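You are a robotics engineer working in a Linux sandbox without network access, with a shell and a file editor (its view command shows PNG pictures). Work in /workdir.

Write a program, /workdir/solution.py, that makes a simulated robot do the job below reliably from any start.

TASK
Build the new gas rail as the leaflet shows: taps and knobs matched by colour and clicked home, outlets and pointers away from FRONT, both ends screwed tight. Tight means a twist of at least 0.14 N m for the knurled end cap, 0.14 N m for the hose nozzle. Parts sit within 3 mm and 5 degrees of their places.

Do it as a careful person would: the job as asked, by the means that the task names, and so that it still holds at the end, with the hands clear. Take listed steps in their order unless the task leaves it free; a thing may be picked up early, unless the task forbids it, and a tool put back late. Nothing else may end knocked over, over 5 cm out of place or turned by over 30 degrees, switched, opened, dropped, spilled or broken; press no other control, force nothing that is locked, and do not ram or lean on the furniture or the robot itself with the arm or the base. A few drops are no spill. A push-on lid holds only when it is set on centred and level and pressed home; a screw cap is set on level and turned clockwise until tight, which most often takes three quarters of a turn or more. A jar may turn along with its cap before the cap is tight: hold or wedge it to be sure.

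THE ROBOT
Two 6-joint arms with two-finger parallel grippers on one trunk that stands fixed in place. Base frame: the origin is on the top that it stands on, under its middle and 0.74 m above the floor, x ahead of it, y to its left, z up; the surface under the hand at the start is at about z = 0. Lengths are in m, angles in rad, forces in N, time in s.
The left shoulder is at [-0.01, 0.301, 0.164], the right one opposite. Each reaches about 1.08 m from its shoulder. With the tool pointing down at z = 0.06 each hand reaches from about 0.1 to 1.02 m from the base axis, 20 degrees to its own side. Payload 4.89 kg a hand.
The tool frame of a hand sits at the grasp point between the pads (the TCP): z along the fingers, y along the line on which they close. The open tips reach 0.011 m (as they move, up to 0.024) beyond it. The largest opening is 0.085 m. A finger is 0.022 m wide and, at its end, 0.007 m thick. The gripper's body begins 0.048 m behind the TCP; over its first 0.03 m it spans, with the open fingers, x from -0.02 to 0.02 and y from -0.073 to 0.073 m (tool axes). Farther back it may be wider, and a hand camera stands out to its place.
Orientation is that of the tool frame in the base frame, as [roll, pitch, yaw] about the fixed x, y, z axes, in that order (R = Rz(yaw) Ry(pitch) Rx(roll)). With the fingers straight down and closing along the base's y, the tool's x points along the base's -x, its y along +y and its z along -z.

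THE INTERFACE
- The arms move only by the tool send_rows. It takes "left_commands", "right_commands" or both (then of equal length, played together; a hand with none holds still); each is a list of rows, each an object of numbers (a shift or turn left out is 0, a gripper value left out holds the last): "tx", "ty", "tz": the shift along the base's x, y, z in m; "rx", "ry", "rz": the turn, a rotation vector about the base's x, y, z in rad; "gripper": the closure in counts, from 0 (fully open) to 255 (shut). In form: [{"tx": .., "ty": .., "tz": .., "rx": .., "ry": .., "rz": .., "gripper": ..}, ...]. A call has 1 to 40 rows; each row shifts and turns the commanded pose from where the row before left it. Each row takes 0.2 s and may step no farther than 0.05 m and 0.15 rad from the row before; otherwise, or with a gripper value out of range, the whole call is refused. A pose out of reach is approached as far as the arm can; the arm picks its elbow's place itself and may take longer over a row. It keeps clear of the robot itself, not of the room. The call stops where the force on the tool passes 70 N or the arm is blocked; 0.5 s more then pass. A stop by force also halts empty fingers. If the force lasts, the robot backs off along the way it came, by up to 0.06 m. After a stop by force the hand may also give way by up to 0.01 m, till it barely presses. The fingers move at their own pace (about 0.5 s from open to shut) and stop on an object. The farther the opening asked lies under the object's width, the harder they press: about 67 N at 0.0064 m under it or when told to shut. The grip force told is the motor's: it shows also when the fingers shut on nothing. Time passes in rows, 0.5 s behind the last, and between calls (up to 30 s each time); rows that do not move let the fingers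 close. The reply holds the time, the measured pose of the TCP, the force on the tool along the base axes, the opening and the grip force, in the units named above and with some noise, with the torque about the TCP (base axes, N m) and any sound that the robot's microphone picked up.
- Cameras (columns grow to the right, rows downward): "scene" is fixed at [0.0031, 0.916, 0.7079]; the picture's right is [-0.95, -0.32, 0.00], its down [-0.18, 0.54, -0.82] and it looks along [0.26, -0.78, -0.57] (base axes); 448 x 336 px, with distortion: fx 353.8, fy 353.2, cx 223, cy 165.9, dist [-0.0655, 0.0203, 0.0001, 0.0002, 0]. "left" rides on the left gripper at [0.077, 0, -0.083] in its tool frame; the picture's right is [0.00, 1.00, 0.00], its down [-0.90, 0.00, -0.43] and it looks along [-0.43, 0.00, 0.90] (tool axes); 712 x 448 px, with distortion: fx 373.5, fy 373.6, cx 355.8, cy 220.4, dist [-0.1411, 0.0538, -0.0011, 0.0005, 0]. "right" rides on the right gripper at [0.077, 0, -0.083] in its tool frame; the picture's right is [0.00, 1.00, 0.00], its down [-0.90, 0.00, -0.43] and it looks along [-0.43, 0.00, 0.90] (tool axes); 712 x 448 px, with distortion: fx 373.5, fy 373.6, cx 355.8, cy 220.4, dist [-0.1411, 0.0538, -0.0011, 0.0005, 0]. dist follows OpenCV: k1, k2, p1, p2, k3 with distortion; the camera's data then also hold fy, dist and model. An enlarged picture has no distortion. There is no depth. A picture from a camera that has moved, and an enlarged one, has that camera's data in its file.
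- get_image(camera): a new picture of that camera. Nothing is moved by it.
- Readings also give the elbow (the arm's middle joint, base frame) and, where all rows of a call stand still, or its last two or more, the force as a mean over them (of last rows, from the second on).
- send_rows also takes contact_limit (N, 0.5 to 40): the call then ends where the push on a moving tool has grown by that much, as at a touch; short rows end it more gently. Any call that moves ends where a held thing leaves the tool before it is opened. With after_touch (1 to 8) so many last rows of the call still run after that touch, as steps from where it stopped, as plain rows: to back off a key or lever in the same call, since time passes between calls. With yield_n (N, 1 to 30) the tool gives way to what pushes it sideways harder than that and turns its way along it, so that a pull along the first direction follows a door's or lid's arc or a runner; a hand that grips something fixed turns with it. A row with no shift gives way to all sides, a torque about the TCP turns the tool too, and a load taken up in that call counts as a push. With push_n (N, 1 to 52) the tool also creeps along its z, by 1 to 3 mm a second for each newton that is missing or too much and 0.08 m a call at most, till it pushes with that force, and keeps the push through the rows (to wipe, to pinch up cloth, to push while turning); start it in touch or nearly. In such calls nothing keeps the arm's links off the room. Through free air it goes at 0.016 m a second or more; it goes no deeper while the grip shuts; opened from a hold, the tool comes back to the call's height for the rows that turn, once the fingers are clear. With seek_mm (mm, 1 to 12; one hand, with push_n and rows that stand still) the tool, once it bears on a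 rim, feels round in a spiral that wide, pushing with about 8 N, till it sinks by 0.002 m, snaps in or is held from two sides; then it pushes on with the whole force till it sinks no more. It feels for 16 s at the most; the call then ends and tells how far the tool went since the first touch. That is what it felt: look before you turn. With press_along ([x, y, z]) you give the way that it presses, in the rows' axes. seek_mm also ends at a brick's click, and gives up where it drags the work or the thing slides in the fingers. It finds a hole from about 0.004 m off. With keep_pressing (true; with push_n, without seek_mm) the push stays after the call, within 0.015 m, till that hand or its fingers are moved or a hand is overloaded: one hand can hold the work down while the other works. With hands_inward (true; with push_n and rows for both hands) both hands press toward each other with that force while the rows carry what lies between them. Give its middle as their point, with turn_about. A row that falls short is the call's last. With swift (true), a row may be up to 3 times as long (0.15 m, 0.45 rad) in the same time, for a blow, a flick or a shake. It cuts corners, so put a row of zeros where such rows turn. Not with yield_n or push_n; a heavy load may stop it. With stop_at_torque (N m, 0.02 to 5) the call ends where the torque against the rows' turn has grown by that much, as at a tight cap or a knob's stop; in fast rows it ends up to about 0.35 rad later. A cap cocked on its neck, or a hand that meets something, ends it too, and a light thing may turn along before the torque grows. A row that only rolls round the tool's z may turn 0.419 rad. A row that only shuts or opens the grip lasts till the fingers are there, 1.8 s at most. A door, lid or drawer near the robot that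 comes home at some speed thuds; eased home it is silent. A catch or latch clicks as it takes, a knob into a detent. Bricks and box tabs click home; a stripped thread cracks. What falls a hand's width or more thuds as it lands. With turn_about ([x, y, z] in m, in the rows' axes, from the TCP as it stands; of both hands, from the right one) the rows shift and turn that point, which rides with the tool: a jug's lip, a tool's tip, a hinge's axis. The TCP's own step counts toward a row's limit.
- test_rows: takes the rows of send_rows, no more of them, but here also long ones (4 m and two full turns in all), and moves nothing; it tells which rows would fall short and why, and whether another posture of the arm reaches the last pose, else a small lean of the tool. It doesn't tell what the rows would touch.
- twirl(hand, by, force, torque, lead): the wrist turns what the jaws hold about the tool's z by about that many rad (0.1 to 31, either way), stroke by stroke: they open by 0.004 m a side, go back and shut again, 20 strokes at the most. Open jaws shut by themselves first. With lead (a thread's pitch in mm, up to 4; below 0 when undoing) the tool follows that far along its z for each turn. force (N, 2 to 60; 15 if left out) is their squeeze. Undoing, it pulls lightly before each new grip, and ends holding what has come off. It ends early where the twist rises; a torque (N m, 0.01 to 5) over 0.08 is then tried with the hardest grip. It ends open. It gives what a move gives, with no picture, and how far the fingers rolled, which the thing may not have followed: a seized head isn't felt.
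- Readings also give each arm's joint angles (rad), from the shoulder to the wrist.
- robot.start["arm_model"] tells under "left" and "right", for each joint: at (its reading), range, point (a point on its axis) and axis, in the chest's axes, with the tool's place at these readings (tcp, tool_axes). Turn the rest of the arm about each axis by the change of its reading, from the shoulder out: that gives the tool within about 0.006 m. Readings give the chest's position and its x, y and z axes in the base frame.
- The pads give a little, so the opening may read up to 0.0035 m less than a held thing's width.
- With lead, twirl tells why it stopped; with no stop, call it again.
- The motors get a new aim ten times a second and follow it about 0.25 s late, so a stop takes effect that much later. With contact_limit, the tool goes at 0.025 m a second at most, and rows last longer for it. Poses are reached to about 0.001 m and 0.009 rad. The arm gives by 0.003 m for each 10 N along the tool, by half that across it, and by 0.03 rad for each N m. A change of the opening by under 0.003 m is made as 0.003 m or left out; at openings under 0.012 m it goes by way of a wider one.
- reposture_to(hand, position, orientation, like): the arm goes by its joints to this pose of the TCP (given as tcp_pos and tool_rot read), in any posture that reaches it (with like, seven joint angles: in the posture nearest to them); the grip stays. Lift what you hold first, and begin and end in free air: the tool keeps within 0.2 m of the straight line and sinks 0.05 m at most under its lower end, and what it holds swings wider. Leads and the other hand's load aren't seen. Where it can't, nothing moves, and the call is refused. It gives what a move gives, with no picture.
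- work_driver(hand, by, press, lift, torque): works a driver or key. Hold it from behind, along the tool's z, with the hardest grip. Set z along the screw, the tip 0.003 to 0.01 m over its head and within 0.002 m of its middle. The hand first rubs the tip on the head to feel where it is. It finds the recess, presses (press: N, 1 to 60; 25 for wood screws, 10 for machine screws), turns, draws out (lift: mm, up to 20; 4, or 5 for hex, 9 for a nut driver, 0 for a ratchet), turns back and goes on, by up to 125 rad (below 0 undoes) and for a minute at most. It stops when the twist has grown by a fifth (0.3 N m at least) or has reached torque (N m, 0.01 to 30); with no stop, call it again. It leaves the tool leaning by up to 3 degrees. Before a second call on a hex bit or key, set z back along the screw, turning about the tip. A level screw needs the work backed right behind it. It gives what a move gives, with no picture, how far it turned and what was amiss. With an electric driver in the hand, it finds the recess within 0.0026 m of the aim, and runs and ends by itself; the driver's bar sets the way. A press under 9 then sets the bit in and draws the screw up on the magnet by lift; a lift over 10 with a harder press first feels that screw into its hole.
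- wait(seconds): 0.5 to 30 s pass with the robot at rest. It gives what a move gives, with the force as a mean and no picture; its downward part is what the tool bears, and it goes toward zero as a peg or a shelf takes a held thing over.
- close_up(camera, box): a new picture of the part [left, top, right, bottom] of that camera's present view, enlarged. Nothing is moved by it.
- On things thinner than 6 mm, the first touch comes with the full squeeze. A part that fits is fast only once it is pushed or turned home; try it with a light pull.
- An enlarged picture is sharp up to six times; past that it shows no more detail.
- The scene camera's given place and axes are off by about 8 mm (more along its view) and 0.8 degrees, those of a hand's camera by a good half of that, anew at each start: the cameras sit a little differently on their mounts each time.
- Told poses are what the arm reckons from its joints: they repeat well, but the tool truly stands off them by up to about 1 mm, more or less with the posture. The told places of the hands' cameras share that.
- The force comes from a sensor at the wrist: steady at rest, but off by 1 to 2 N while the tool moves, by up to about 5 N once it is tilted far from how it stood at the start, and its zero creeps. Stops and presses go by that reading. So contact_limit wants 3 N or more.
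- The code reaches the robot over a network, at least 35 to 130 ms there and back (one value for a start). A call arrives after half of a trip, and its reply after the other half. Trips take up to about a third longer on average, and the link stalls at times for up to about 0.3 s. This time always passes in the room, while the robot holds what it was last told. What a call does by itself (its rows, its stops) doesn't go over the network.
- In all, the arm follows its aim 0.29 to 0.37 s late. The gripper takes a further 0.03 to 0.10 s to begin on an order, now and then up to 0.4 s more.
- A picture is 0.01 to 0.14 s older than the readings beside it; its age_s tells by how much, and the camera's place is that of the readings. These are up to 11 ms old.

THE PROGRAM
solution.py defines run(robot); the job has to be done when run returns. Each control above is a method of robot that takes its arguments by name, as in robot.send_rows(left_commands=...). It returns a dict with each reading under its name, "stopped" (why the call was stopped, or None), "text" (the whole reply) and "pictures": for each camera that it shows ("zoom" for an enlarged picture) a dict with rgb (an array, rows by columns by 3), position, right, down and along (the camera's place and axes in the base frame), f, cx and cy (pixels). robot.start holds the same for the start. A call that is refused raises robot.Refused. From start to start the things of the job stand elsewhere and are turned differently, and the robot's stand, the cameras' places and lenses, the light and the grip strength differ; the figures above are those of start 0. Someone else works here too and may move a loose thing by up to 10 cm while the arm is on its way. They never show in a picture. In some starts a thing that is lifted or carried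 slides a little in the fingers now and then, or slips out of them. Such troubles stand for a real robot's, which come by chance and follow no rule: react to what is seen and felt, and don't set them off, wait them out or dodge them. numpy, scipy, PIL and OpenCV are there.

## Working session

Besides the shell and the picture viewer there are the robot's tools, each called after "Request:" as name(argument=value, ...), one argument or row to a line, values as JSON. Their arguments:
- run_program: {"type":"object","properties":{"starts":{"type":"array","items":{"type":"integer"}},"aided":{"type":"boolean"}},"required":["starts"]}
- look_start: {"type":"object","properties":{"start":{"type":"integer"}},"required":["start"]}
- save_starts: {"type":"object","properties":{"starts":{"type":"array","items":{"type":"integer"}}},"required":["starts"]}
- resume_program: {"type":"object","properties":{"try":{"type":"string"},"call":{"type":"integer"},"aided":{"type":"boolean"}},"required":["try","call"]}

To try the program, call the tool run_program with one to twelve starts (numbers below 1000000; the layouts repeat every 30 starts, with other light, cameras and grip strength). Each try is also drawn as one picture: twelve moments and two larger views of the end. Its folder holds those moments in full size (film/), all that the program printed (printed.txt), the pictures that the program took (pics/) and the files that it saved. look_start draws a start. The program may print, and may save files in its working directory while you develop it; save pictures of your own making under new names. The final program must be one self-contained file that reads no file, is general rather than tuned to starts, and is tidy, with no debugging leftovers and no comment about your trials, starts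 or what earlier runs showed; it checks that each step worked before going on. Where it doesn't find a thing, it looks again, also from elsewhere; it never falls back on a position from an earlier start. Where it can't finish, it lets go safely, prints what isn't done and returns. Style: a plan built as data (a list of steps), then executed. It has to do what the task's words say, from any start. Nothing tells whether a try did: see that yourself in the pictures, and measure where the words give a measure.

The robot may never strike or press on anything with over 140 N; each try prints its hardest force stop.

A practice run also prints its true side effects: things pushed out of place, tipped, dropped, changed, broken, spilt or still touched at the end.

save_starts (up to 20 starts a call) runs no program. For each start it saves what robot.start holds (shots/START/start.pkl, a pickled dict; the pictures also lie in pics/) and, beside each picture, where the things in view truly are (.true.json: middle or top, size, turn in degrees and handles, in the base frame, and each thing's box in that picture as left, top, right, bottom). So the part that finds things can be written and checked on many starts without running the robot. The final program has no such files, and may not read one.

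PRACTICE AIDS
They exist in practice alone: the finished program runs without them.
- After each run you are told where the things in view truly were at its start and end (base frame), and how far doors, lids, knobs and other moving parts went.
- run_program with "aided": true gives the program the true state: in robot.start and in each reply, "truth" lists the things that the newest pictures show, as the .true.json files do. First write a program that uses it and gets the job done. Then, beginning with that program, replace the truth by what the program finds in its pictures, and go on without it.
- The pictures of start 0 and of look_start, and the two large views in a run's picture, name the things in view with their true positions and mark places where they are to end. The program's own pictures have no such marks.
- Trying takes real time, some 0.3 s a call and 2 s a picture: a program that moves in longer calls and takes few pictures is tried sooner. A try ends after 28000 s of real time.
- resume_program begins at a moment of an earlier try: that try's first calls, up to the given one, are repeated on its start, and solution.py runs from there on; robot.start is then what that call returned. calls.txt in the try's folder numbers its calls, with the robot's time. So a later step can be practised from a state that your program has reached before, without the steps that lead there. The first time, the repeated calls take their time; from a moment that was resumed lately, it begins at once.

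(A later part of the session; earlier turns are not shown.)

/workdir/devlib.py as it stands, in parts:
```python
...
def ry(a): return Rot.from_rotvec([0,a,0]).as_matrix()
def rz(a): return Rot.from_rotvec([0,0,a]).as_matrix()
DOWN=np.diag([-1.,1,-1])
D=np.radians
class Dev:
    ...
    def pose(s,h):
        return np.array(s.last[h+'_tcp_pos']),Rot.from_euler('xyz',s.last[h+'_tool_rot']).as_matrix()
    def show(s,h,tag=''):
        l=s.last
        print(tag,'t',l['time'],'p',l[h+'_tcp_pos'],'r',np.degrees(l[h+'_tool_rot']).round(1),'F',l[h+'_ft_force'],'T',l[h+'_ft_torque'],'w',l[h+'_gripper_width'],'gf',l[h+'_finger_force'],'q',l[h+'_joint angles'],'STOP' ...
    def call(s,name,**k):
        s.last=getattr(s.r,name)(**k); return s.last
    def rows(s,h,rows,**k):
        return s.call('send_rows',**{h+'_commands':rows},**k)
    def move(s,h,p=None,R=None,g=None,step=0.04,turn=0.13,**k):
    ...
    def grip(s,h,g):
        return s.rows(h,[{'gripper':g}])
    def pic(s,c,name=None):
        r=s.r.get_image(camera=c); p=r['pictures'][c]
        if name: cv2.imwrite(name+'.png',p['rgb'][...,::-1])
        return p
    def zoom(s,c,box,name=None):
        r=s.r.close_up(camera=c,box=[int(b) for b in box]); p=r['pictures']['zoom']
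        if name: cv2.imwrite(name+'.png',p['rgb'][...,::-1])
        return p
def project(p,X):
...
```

View /workdir/v/leaf.png

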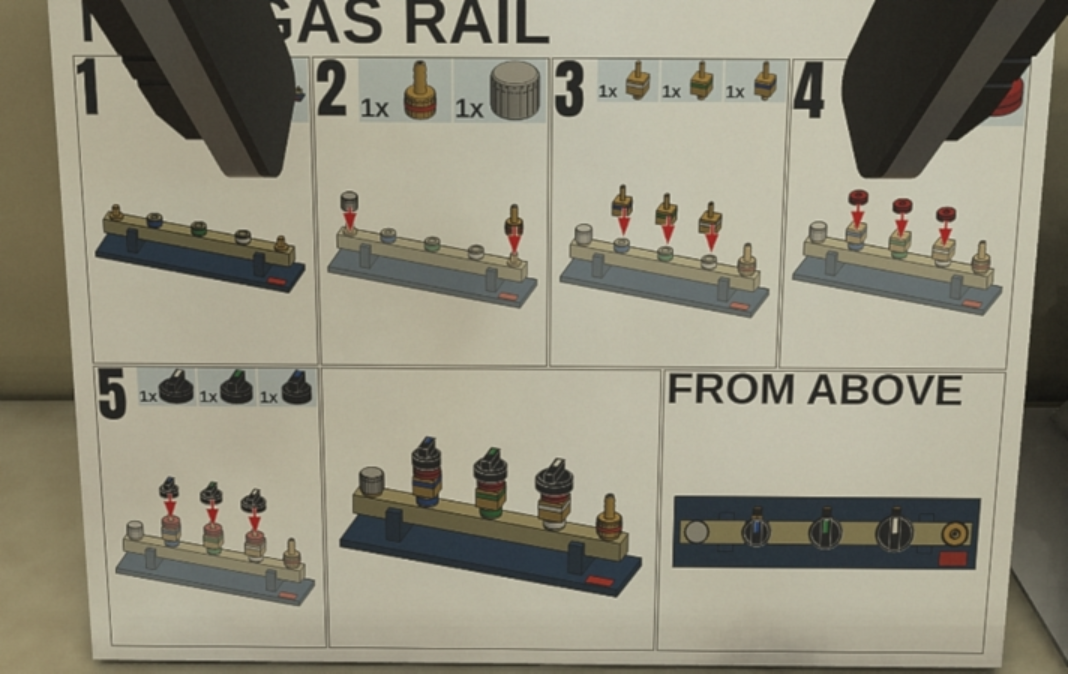

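View /workdir/v/leaf2.png

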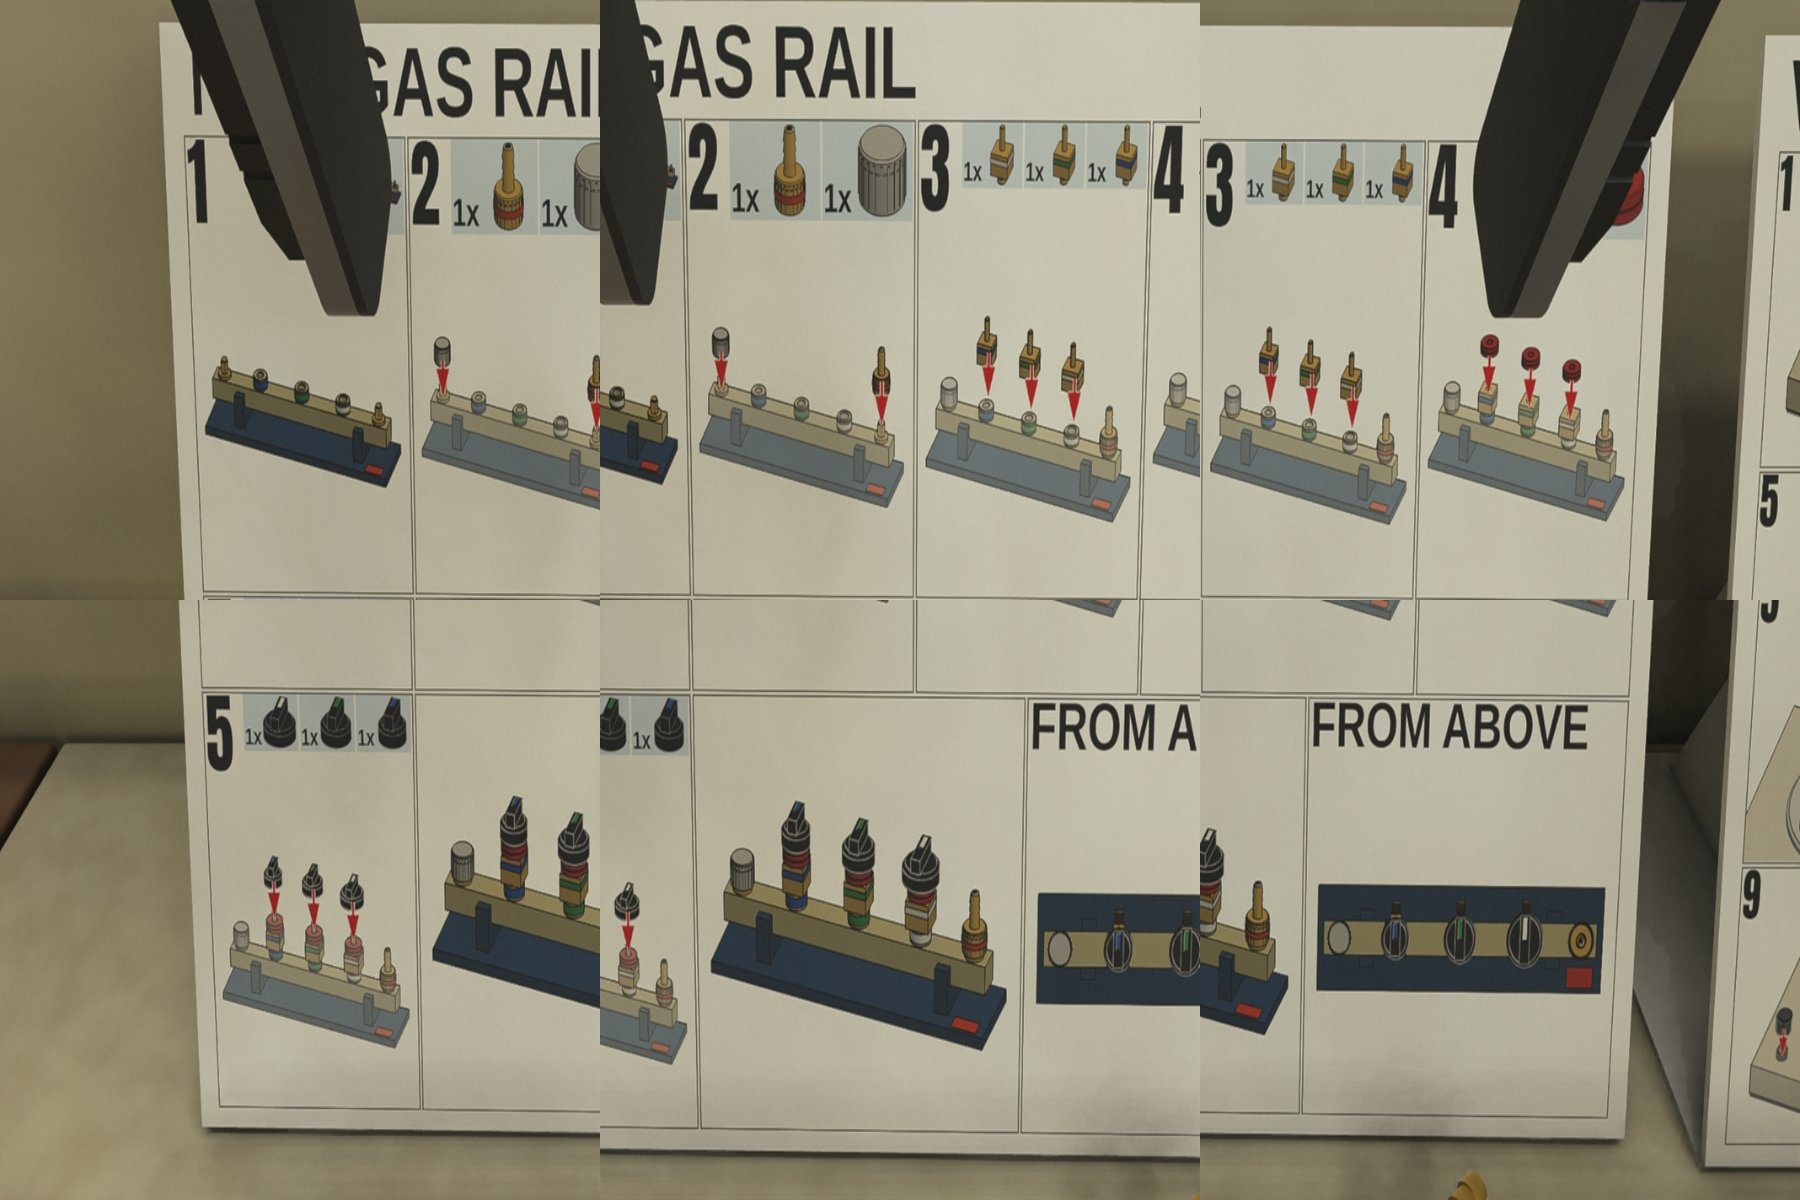

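```bash
cd /workdir/runs/004_start0 && python3 -c "
import cv2,glob,numpy as np
ims=[cv2.rotate(cv2.imread('pics/'+f+'.png'),cv2.ROTATE_180) for f in ['011_left','014_left','016_right','002_left']]
cv2.imwrite('/workdir/v/a.png',np.vstack([np.hstack(ims[:2]),np.hstack(ims[2:])]))
"
```

```text
(no output)
```

View /workdir/v/a.png

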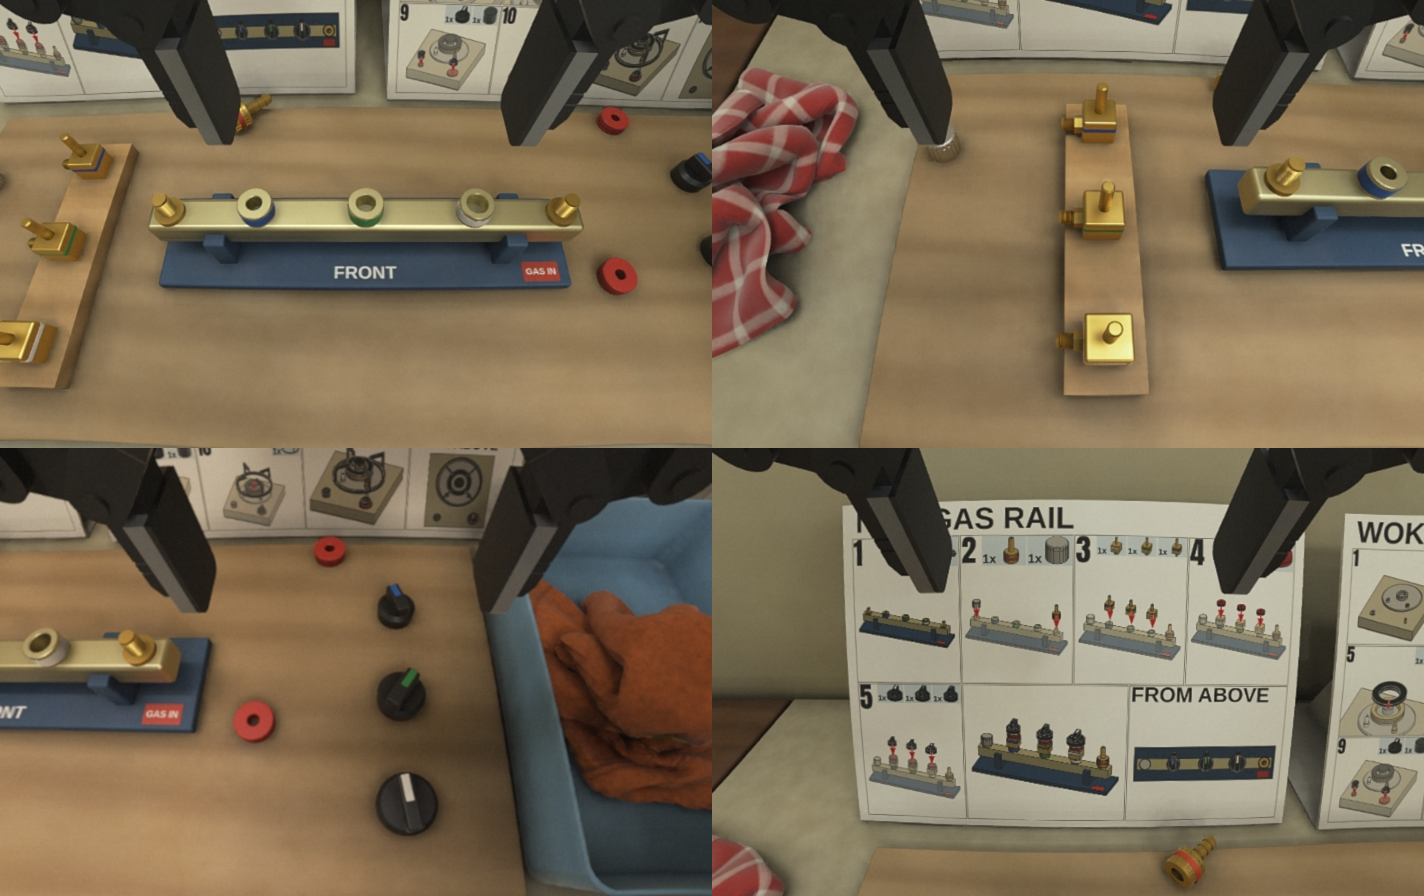

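View /workdir/runs/004_start0/film.png

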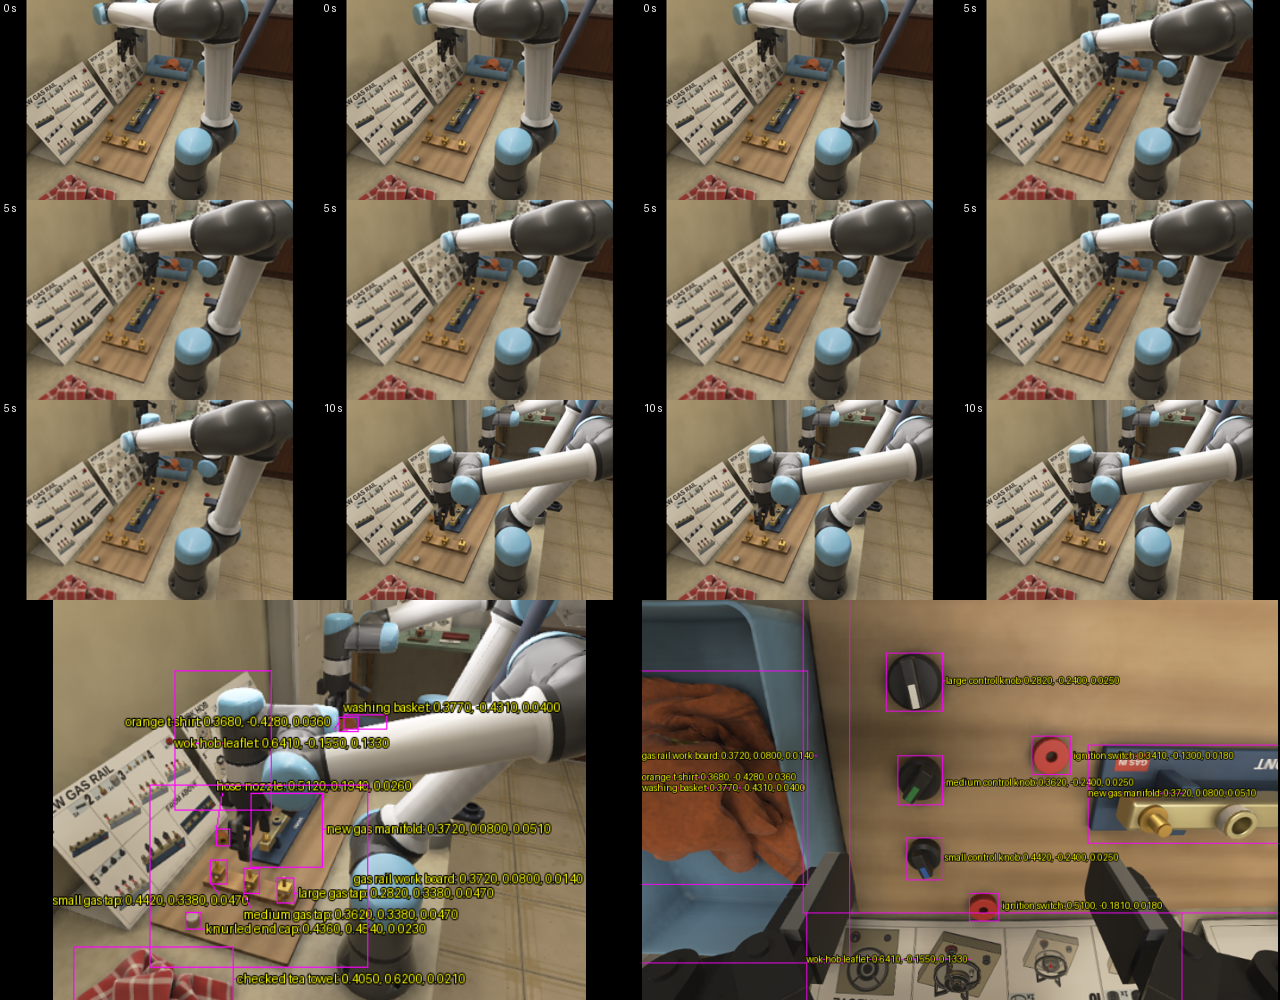

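```bash
cd /workdir && cat >> devlib.py <<'E'
CAM=np.array([0.077,0,-0.083]); CAL=np.array([-0.4317,0,0.902])
def zoom_at(d,h,X,size,name=None,p=None):
    p=p or d.pic(h)
    c=project(p,X)[0]; dist=(np.array(X)-p['position'])@p['along']
    hh=max(size/dist*p['f']/2,38); ww=hh*712/448
    x0=np.clip(c[0]-ww,0,711-2*ww); y0=np.clip(c[1]-hh,0,447-2*hh)
    return d.zoom(h,[x0,y0,x0+2*ww,y0+2*hh],name)
def things(d,name):
    t=d.last['truth']
    if isinstance(t,dict): t=t['things']
    return [x for x in t if name in x['name']]
E
cat > solution.py <<'E'
import sys; sys.path.insert(0,'/workdir')
from devlib import *
def run(robot):
    d=Dev(robot)
    out={}
    def Z(h,name,X,size,p): out[name]=zoom_at(d,h,X,size,None,p)
    # oblique view of the manifold
    d.move('left',[0.33,0.16,0.16],ry(D(-40))@DOWN); d.show('left')
    p=d.pic('left')
    Z('left','studL_side',[0.372,0.225,0.08],0.05,p)
    Z('left','sockB_side',[0.372,0.16,0.08],0.05,p)
    Z('left','sockG_side',[0.372,0.08,0.08],0.05,p)
    d.move('left',[0.41,0.19,0.16],ry(D(20))@DOWN); d.show('left')
    p=d.pic('left')
    Z('left','studL_top',[0.372,0.225,0.08],0.05,p)
    Z('left','sockB_top',[0.372,0.16,0.08],0.05,p)
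    Z('left','nozzle_top',[0.512,0.194,0.026],0.06,p)
    d.move('left',[0.41,0.338,0.16],ry(D(20))@DOWN); d.show('left')
    p=d.pic('left')
    Z('left','tapG_top',[0.362,0.338,0.06],0.06,p)
    d.move('left',[0.40,0.41,0.13],ry(D(-30))@DOWN); d.show('left')
    p=d.pic('left')
    Z('left','tapB_side',[0.442,0.338,0.05],0.07,p)
    Z('left','cap_side',[0.436,0.454,0.023],0.05,p)
    d.move('left',[0.47,0.24,0.13],DOWN); d.show('left')
    p=d.pic('left')
    Z('left','nozzle2',[0.512,0.194,0.026],0.06,p)
    d.move('right',[0.33,-0.19,0.12],DOWN); d.show('right')
    p=d.pic('right')
    Z('right','knobW',[0.282,-0.24,0.03],0.06,p)
    Z('right','knobG',[0.362,-0.24,0.03],0.06,p)
    Z('right','sw',[0.341,-0.13,0.02],0.05,p)
    d.move('right',[0.33,-0.19,0.12],ry(D(-35))@DOWN); d.show('right')
    p=d.pic('right')
    Z('right','knobG_side',[0.362,-0.24,0.03],0.06,p)
    Z('right','sw_side',[0.341,-0.13,0.02],0.05,p)
    d.move('right',[0.25,-0.15,0.25],ry(D(20))@DOWN); d.show('right')
    p=d.pic('right'); print(things(d,'switch'))
    pickle.dump(out,open('z.pkl','wb'))
E
cat > sheet.py <<'E'
import sys,pickle,cv2,numpy as np
def sheet(ims,out,cols=3,w=600,names=None):
    t=[]
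    for i,im in enumerate(ims):
        im=cv2.resize(im,(w,int(w*448/712)),interpolation=cv2.INTER_AREA)
        if names: cv2.putText(im,str(names[i]),(5,20),0,0.6,(0,255,255),2)
        t.append(im)
    while len(t)%cols: t.append(t[0]*0)
    cv2.imwrite(out,np.vstack([np.hstack(t[i:i+cols]) for i in range(0,len(t),cols)]))
if __name__=='__main__':
    z=pickle.load(open(sys.argv[1],'rb'))
    ks=sys.argv[3:] or list(z)
    sheet([np.ascontiguousarray(z[k]['rgb'][::-1,::-1,::-1]) for k in ks],sys.argv[2],names=ks)
E
```

```text
(no output)
```

Request:
run_program(
  starts=[0],
  aided=true,
)

```text
start 0: the program ran to its end; ended at 20 s after 31 calls; force stops 0; side effects: none; picture: runs/005_start0/film.png
truly, at the start (base frame, m): ignition switch middle [0.51, -0.181, 0.018], turned -104.0 degrees; ignition switch middle [0.341, -0.13, 0.018], turned 61.0 degrees; small gas tap middle [0.442, 0.338, 0.047], turned 0.0 degrees; small control knob middle [0.442, -0.24, 0.025], turned -70.0 degrees; medium gas tap middle [0.362, 0.338, 0.047], turned 0.0 degrees; medium control knob middle [0.362, -0.24, 0.025], turned -125.0 degrees; large gas tap middle [0.282, 0.338, 0.047], turned 0.0 degrees; large control knob middle [0.282, -0.24, 0.025], turned -80.0 degrees; knurled end cap middle [0.436, 0.454, 0.023], turned 124.0 degrees; hose nozzle middle [0.512, 0.194, 0.026], turned -52.0 degrees; new gas manifold middle [0.372, 0.08, 0.051], turned -90.0 degrees; gas rail work board middle [0.372, 0.08, 0.014], turned -90.0 degrees; wok hob leaflet middle [0.641, -0.155, 0.133], turned -90.0 degrees; orange t-shirt middle [0.368, -0.428, 0.036], its own corners (two of the hem, then the upper outer ends) [[0.372, -0.507, 0.005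], [0.364, -0.435, 0.005], [0.466, -0.379, 0.005], [0.291, -0.483, 0.005]], the middle of its top edge [0.391, -0.344, 0.009], 21% lying open; gas rail leaflet middle [0.651, 0.299, 0.133], turned -91.0 degrees; washing basket middle [0.377, -0.431, 0.04], turned 0.0 degrees
truly, at the end (base frame, m): ignition switch middle [0.51, -0.181, 0.018], turned -104.0 degrees; ignition switch middle [0.341, -0.13, 0.018], turned 61.0 degrees; ignition switch middle [0.073, -0.208, 0.006], turned -154.0 degrees; small gas tap middle [0.442, 0.338, 0.047], turned 0.0 degrees; small control knob middle [0.442, -0.24, 0.025], turned -70.0 degrees; medium gas tap middle [0.362, 0.338, 0.047], turned 0.0 degrees; medium control knob middle [0.362, -0.24, 0.025], turned -125.0 degrees; large gas tap middle [0.282, 0.338, 0.047], turned 0.0 degrees; large control knob middle [0.282, -0.24, 0.025], turned -80.0 degrees; knurled end cap middle [0.436, 0.454, 0.023], turned 124.0 degrees; hose nozzle middle [0.512, 0.194, 0.026], turned -52.0 degrees; gas rail leaflet middle [0.651, 0.299, 0.133], turned -91.0 degrees; new gas manifold middle [0.372, 0.08, 0.051], turned -90.0 degrees; gas rail work board middle [0.372, 0.08, 0.014], turned -90.0 degrees; orange t-shirt middle [0.368, -0.428, 0.036], its own corners (two of the hem, then the upper outer ends) [[0.372, -0.507, 0.005], [0.364, -0.435, 0.005], [0.466, -0.379, 0.005], [0.291, -0.483, 0.005]], the middle of its top edge [0.391, -0.344, 0.009], 21% lying open; washing basket middle [0.377, -0.431, 0.04], turned 0.0 degrees
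 t 2.3 p [0.3294, 0.1604, 0.1593] r [179.9  40.1 179.7] F [0.8, -1.5, -0.2] T [0.17, 0.04, 0.21] w 0.0852 gf 0.1 q [0.665, -0.237, 0.0, 2.634, 2.985, 1.977, 0.536]  
 t 5.2 p [0.4105, 0.1895, 0.1609] r [ 179.8  -20.2 -179.9] F [-0.2, -0.2, 0.6] T [0.05, -0.04, -0.02] w 0.0852 gf 0.1 q [0.213, 0.058, 0.0, 1.953, 1.663, 1.501, 0.202]  
 t 7.1 p [0.4098, 0.3384, 0.16] r [-179.6  -19.7  180. ] F [0.2, 1.1, 0.1] T [-0.12, 0.01, 0.02] w 0.0852 gf 0.1 q [-0.127, -0.073, 0.0, 2.084, 1.667, 1.607, -0.119]  
 t 9.4 p [0.4008, 0.4091, 0.1303] r [179.9  30.  179.9] F [0.2, -1.5, -0.4] T [0.18, -0.01, 0.16] w 0.0852 gf 0.0 q [-0.602, -0.609, 0.0, 2.763, 2.597, 1.286, -0.538]  
 t 11.6 p [0.4692, 0.2398, 0.129] r [ 179.7   -0.1 -179.8] F [0.7, 0.7, 0.2] T [-0.1, 0.11, 0.0] w 0.0852 gf 0.1 q [0.113, 0.003, 0.0, 2.157, 2.157, 1.574, 0.117]  
 t 14.5 p [0.3293, -0.1893, 0.1202] r [-179.8    0.2 -180. ] F [0.2, -0.6, 0.4] T [0.09, 0.04, 0.01] w 0.0852 gf 0.0 q [0.325, -0.236, 0.0, 2.388, 2.154, 1.576, 0.323]  
 t 16.7 p [0.3304, -0.1895, 0.1202] r [ 179.8   34.9 -180. ] F [-0.9, -0.6, 1.5] T [0.15, -0.01, 0.01] w 0.0852 gf 0.0 q [0.518, -0.227, 0.0, 2.714, 3.035, 1.855, 0.436]  
 t 19.4 p [0.2496, -0.1507, 0.2502] r [ 179.9  -20.2 -179.9] F [-0.1, -0.4, -0.5] T [0.06, 0.0, -0.02] w 0.0852 gf 0.1 q [0.421, -0.293, 0.0, 2.023, 1.405, 1.428, 0.394]  
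[{'name': 'ignition switch', 'centre': [0.51, -0.181, 0.018], 'size': [0.03, 0.029, 0.011], 'yaw': -104.0, 'tilt': 0, 'foot_top_z': [0.012, 0.023]}, {'name': 'ignition switch', 'centre': [0.341, -0.13, 0.018], 'size': [0.03, 0.029, 0.011], 'yaw': 61.0, 'tilt': 0, 'foot_top_z': [0.012, 0.023]}]
```

```bash
cd /workdir && ls runs/005_start0 && python3 sheet.py runs/005_start0/z.pkl v/a.png
```

```text
calls.txt
film
film.png
pics
printed.txt
solution.py
z.pkl
```

View /workdir/v/a.png

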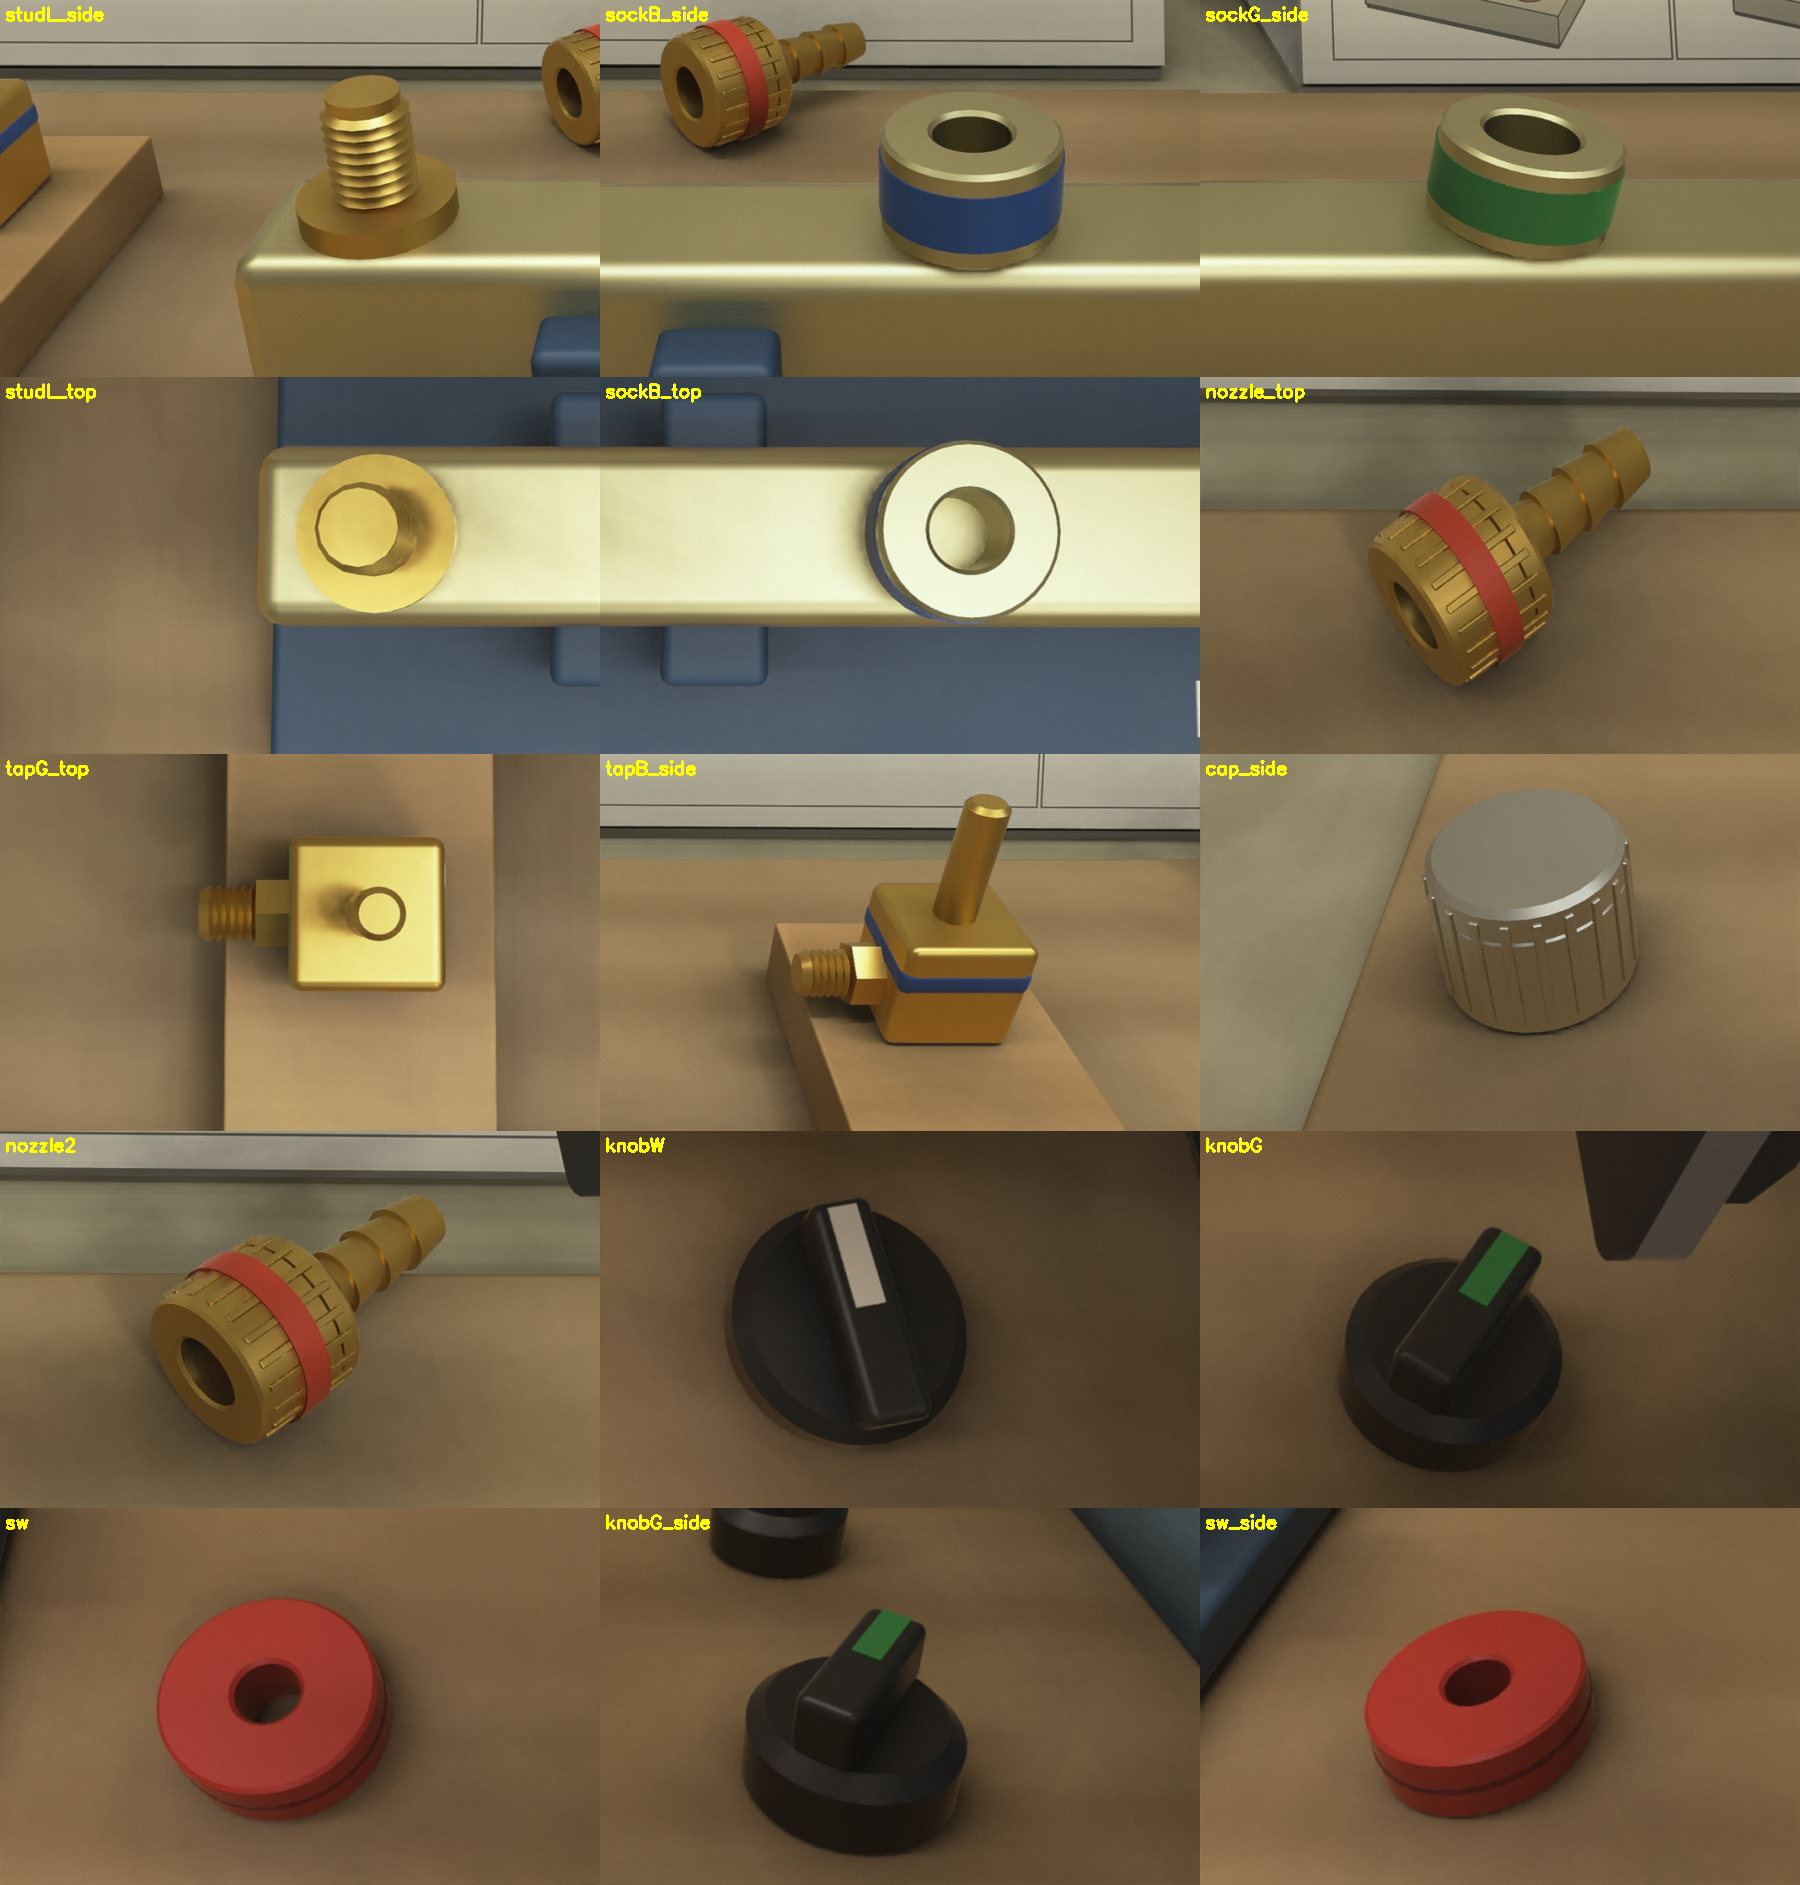

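```bash
cd /workdir && cat > solution.py <<'E'
import sys; sys.path.insert(0,'/workdir')
from devlib import *
def run(robot):
    d=Dev(robot)
    out={}
    d.move('left',[0.372,0.08,0.2],DOWN); d.show('left')
    for i in range(2): d.call('wait',seconds=0.5); d.show('left','wait')
    d.move('left',[0.372,0.08,0.2],DOWN); d.show('left','again')
    for i in range(1): d.call('wait',seconds=0.5); d.show('left','wait')
    for i in range(3):
        d.rows('left',[{'tx':0.001}]); d.show('left','1mm')
    d.rows('left',[{'tx':0.04},{},{}]); d.show('left','40mm')
    d.rows('left',[{'tx':-0.04},{},{}]); d.show('left','-40mm')
    d.rows('left',[{'rz':0.4},{},{}]); d.show('left','rz')
    d.rows('left',[{'rz':-0.4},{},{}]); d.show('left','rz')
    ys=[0.225,0.155,0.08,0.005,-0.065]
    for k,(p,yaw,tilt) in enumerate([([0.34,0.08,0.21],0,0),([0.372,0.04,0.23],70,0),([0.372,0.12,0.23],-70,0),([0.39,0.08,0.23],150,0),([0.33,0.08,0.19],0,-35),([0.41,0.08,0.21],0,20)]):
        if k==3: d.move('left',p,rz(D(40))@DOWN)
        d.move('left',p,rz(D(yaw))@ry(D(tilt))@DOWN); d.call('wait',seconds=1); d.show('left')
        P=d.pic('left'); out[f'v{k}']=P
        for j,y in enumerate(ys):
            c=project(P,[0.372,y,0.085])[0]
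            if 20<c[0]<690 and 20<c[1]<430: out[f'v{k}_{j}']=zoom_at(d,'left',[0.372,y,0.085],0.04,None,P)
    d.move('left',[0.28,0.08,0.15],ry(D(10))@DOWN)
    for g in [0,85,170,255]:
        d.grip('left',g); d.call('wait',seconds=0.5); d.show('left',f'g{g}')
        out[f'g{g}']=d.pic('left'); out[f'g{g}']['tool']=d.pose('left'); out[f'g{g}']['w']=d.last['left_gripper_width']
    for g in [200,180,160,140,120,100]:
        d.grip('left',g); d.show('left',f'g{g}')
    pickle.dump(out,open('z.pkl','wb'))
E
```

```text
(no output)
```

Request:
run_program(
  starts=[0],
)

```text
start 0: the program ran to its end; ended at 66 s after 78 calls; force stops 0; side effects: none; picture: runs/006_start0/film.png
truly, at the start (base frame, m): ignition switch middle [0.51, -0.181, 0.018], turned -104.0 degrees; ignition switch middle [0.341, -0.13, 0.018], turned 61.0 degrees; small gas tap middle [0.442, 0.338, 0.047], turned 0.0 degrees; small control knob middle [0.442, -0.24, 0.025], turned -70.0 degrees; medium gas tap middle [0.362, 0.338, 0.047], turned 0.0 degrees; medium control knob middle [0.362, -0.24, 0.025], turned -125.0 degrees; large gas tap middle [0.282, 0.338, 0.047], turned 0.0 degrees; large control knob middle [0.282, -0.24, 0.025], turned -80.0 degrees; knurled end cap middle [0.436, 0.454, 0.023], turned 124.0 degrees; hose nozzle middle [0.512, 0.194, 0.026], turned -52.0 degrees; new gas manifold middle [0.372, 0.08, 0.051], turned -90.0 degrees; gas rail work board middle [0.372, 0.08, 0.014], turned -90.0 degrees; wok hob leaflet middle [0.641, -0.155, 0.133], turned -90.0 degrees; orange t-shirt middle [0.368, -0.428, 0.036], its own corners (two of the hem, then the upper outer ends) [[0.372, -0.507, 0.005], [0.364, -0.435, 0.005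], [0.466, -0.379, 0.005], [0.291, -0.483, 0.005]], the middle of its top edge [0.391, -0.344, 0.009], 21% lying open; gas rail leaflet middle [0.651, 0.299, 0.133], turned -91.0 degrees; washing basket middle [0.377, -0.431, 0.04], turned 0.0 degrees
truly, at the end (base frame, m): ignition switch middle [0.51, -0.181, 0.018], turned -104.0 degrees; ignition switch middle [0.341, -0.13, 0.018], turned 61.0 degrees; ignition switch middle [0.073, -0.208, 0.006], turned -154.0 degrees; small gas tap middle [0.442, 0.338, 0.047], turned 0.0 degrees; small control knob middle [0.442, -0.24, 0.025], turned -70.0 degrees; medium gas tap middle [0.362, 0.338, 0.047], turned 0.0 degrees; large gas tap middle [0.282, 0.338, 0.047], turned 0.0 degrees; large control knob middle [0.282, -0.24, 0.025], turned -80.0 degrees; knurled end cap middle [0.436, 0.454, 0.023], turned 124.0 degrees; hose nozzle middle [0.512, 0.194, 0.026], turned -52.0 degrees; new gas manifold middle [0.372, 0.08, 0.051], turned -90.0 degrees; gas rail work board middle [0.372, 0.08, 0.014], turned -90.0 degrees; wok hob leaflet middle [0.641, -0.155, 0.133], turned -90.0 degrees; orange t-shirt middle [0.368, -0.428, 0.036], its own corners (two of the hem, then the upper outer ends) [[0.372, -0.507, 0.005], [0.364, -0.435, 0.005], [0.466, -0.379, 0.005], [0.291, -0.483, 0.005]], the middle of its top edge [0.391, -0.344, 0.009], 21% lying open; washing basket middle [0.377, -0.431, 0.04], turned 0.0 degrees; gas rail leaflet middle [0.651, 0.299, 0.133], turned -91.0 degrees
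  0.  -109.9] F [-0.1, 0.8, 0.0] T [-0.12, -0.02, 0.0] w 0.0852 gf 0.0 q [0.607, -0.002, 0.0, 1.874, 1.871, 1.569, 1.829]  
 t 27.6 p [0.3716, 0.1196, 0.2301] r [-179.7   -0.1  110.4] F [0.6, -0.4, 0.9] T [0.06, 0.08, -0.01] w 0.0852 gf 0.0 q [0.45, -0.148, 0.0, 2.009, 1.855, 1.569, -0.763]  
 t 37.1 p [0.3907, 0.0813, 0.23] r [179.9   0.  -34. ] F [0.5, 0.0, 0.3] T [0.01, 0.07, 0.0] w 0.0852 gf 0.0 q [0.51, -0.049, 0.0, 1.922, 1.873, 1.569, 3.056]  
 t 44.0 p [0.3306, 0.0794, 0.1904] r [-179.9   35.  -179.7] F [1.2, -1.5, 0.2] T [0.17, 0.13, 0.18] w 0.0852 gf 0.1 q [0.827, -0.145, 0.0, 2.368, 2.665, 2.007, 0.731]  
 t 48.7 p [0.4093, 0.0798, 0.2096] r [-179.8  -20.1  179.9] F [0.3, 0.6, 0.4] T [-0.06, 0.02, -0.01] w 0.0852 gf 0.1 q [0.419, 0.15, 0.0, 1.719, 1.548, 1.428, 0.396]  
g0 t 52.7 p [0.2806, 0.0806, 0.1499] r [ 179.6   -9.9 -179.9] F [1.0, 0.9, 0.4] T [-0.12, 0.13, 0.0] w 0.0852 gf 0.1 q [0.599, -0.086, 0.0, 2.147, 1.915, 1.48, 0.593]  
g85 t 55.1 p [0.2806, 0.0806, 0.1498] r [ 179.6   -9.9 -179.9] F [0.6, 0.6, 0.0] T [-0.07, 0.09, -0.01] w 0.0572 gf 0.0 q [0.599, -0.086, 0.0, 2.147, 1.915, 1.48, 0.593]  
g170 t 57.4 p [0.2806, 0.0806, 0.1498] r [ 179.6   -9.9 -179.9] F [0.7, 0.7, 0.1] T [-0.08, 0.1, -0.01] w 0.0284 gf 0.1 q [0.599, -0.086, 0.0, 2.147, 1.915, 1.48, 0.593]  
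g255 t 59.7 p [0.2806, 0.0806, 0.1498] r [ 179.6   -9.9 -179.9] F [0.6, 0.5, 0.1] T [-0.06, 0.08, 0.0] w 0.0 gf 48.7 q [0.599, -0.086, 0.0, 2.147, 1.915, 1.48, 0.593]  
g200 t 60.9 p [0.2806, 0.0806, 0.1497] r [ 179.6   -9.9 -179.9] F [0.7, 0.6, 0.2] T [-0.07, 0.1, -0.01] w 0.018 gf 0.1 q [0.599, -0.086, 0.0, 2.147, 1.915, 1.48, 0.593]  
g180 t 62.0 p [0.2806, 0.0806, 0.1498] r [ 179.6   -9.9 -179.9] F [0.6, 0.8, 0.1] T [-0.09, 0.07, 0.0] w 0.0248 gf 0.0 q [0.599, -0.086, 0.0, 2.147, 1.915, 1.48, 0.593]  
g160 t 62.9 p [0.2806, 0.0806, 0.1498] r [ 179.6   -9.9 -179.9] F [0.4, 0.9, 0.3] T [-0.12, 0.05, 0.01] w 0.032 gf 0.0 q [0.599, -0.086, 0.0, 2.147, 1.915, 1.48, 0.593]  
g140 t 64.1 p [0.2806, 0.0806, 0.1497] r [ 179.6   -9.9 -179.9] F [0.6, 0.7, 0.1] T [-0.09, 0.09, -0.01] w 0.038 gf 0.0 q [0.599, -0.086, 0.0, 2.147, 1.915, 1.48, 0.593]  
g120 t 65.2 p [0.2806, 0.0806, 0.1497] r [ 179.6   -9.9 -179.9] F [0.7, 0.6, 0.2] T [-0.07, 0.1, -0.01] w 0.0448 gf 0.0 q [0.599, -0.086, 0.0, 2.147, 1.915, 1.48, 0.593]  
g100 t 66.3 p [0.2806, 0.0806, 0.1497] r [ 179.6   -9.9 -179.9] F [0.5, 0.8, 0.2] T [-0.1, 0.08, 0.0] w 0.052 gf 0.0 q [0.599, -0.086, 0.0, 2.147, 1.915, 1.48, 0.593]
```

```bash
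cd /workdir && head -13 runs/006_start0/printed.txt | cut -c1-150; python3 sheet.py runs/006_start0/z.pkl v/a.png v0 v1 v3 v4 v5 g0 g85 g170 g255
```

```text
 t 1.5 p [0.3716, 0.0797, 0.1994] r [-179.9    0.2 -179.9] F [0.4, 0.2, 0.2] T [-0.03, 0.05, 0.01] w 0.0852 gf 0.0 q [0.534, -0.052, 0.0, 2.009, 1.96,
wait t 2.6 p [0.3718, 0.0801, 0.1996] r [-180.     0.1 -179.9] F [0.8, 0.9, 0.7] T [-0.13, 0.13, 0.0] w 0.0852 gf 0.0 q [0.534, -0.052, 0.0, 2.009, 1.
wait t 3.7 p [0.3718, 0.0801, 0.1996] r [-180.     0.1 -179.9] F [0.7, 0.5, 0.7] T [-0.08, 0.1, 0.0] w 0.0852 gf 0.0 q [0.534, -0.052, 0.0, 2.009, 1.9
again t 4.6 p [0.3718, 0.0801, 0.1996] r [-180.     0.1 -179.9] F [0.7, 0.5, 0.6] T [-0.07, 0.1, 0.01] w 0.0852 gf 0.0 q [0.534, -0.052, 0.0, 2.009, 1
wait t 5.7 p [0.3718, 0.0801, 0.1996] r [-180.     0.1 -179.9] F [0.7, 0.6, 0.7] T [-0.08, 0.09, 0.01] w 0.0852 gf 0.0 q [0.534, -0.052, 0.0, 2.009, 1
1mm t 6.6 p [0.3729, 0.0795, 0.2006] r [-180.     0.1 -179.9] F [0.7, 0.5, 0.1] T [-0.06, 0.1, -0.02] w 0.0852 gf 0.0 q [0.534, -0.051, 0.0, 2.004, 1.
1mm t 7.5 p [0.3739, 0.0798, 0.2007] r [-180.     0.1 -179.9] F [0.4, -0.3, 0.1] T [0.04, 0.06, 0.0] w 0.0852 gf 0.1 q [0.532, -0.051, 0.0, 2.002, 1.9
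1mm t 8.4 p [0.375, 0.0802, 0.2006] r [-180.     0.1 -179.9] F [0.7, 0.4, 0.0] T [-0.07, 0.1, 0.0] w 0.0852 gf 0.0 q [0.531, -0.049, 0.0, 2.002, 1.955
40mm t 9.8 p [0.4145, 0.08, 0.1999] r [-180.     0.1 -179.9] F [0.0, 0.0, 0.2] T [-0.01, 0.0, 0.0] w 0.0852 gf 0.0 q [0.489, 0.021, 0.0, 1.936, 1.957,
-40mm t 11.1 p [0.3751, 0.08, 0.2002] r [-180.     0.1 -179.9] F [0.8, 0.8, -0.1] T [-0.1, 0.1, 0.01] w 0.0852 gf 0.0 q [0.531, -0.047, 0.0, 2.002, 1.
rz t 12.4 p [0.3751, 0.08, 0.2001] r [-179.9    0.1 -157.3] F [0.5, 0.9, 0.8] T [-0.12, 0.07, -0.01] w 0.0852 gf 0.1 q [0.531, -0.047, 0.0, 2.002, 1.9
rz t 13.7 p [0.3751, 0.08, 0.2001] r [-180.     0.1 -179.9] F [1.0, 0.7, 0.4] T [-0.08, 0.15, 0.01] w 0.0852 gf 0.1 q [0.531, -0.047, 0.0, 2.002, 1.95
 t 16.2 p [0.3399, 0.0801, 0.2098] r [-180.     0.   179.6] F [1.0, 0.1, 0.9] T [-0.01, 0.15, -0.01] w 0.0852 gf 0.1 q [0.572, -0.115, 0.0, 2.037, 1.9
```

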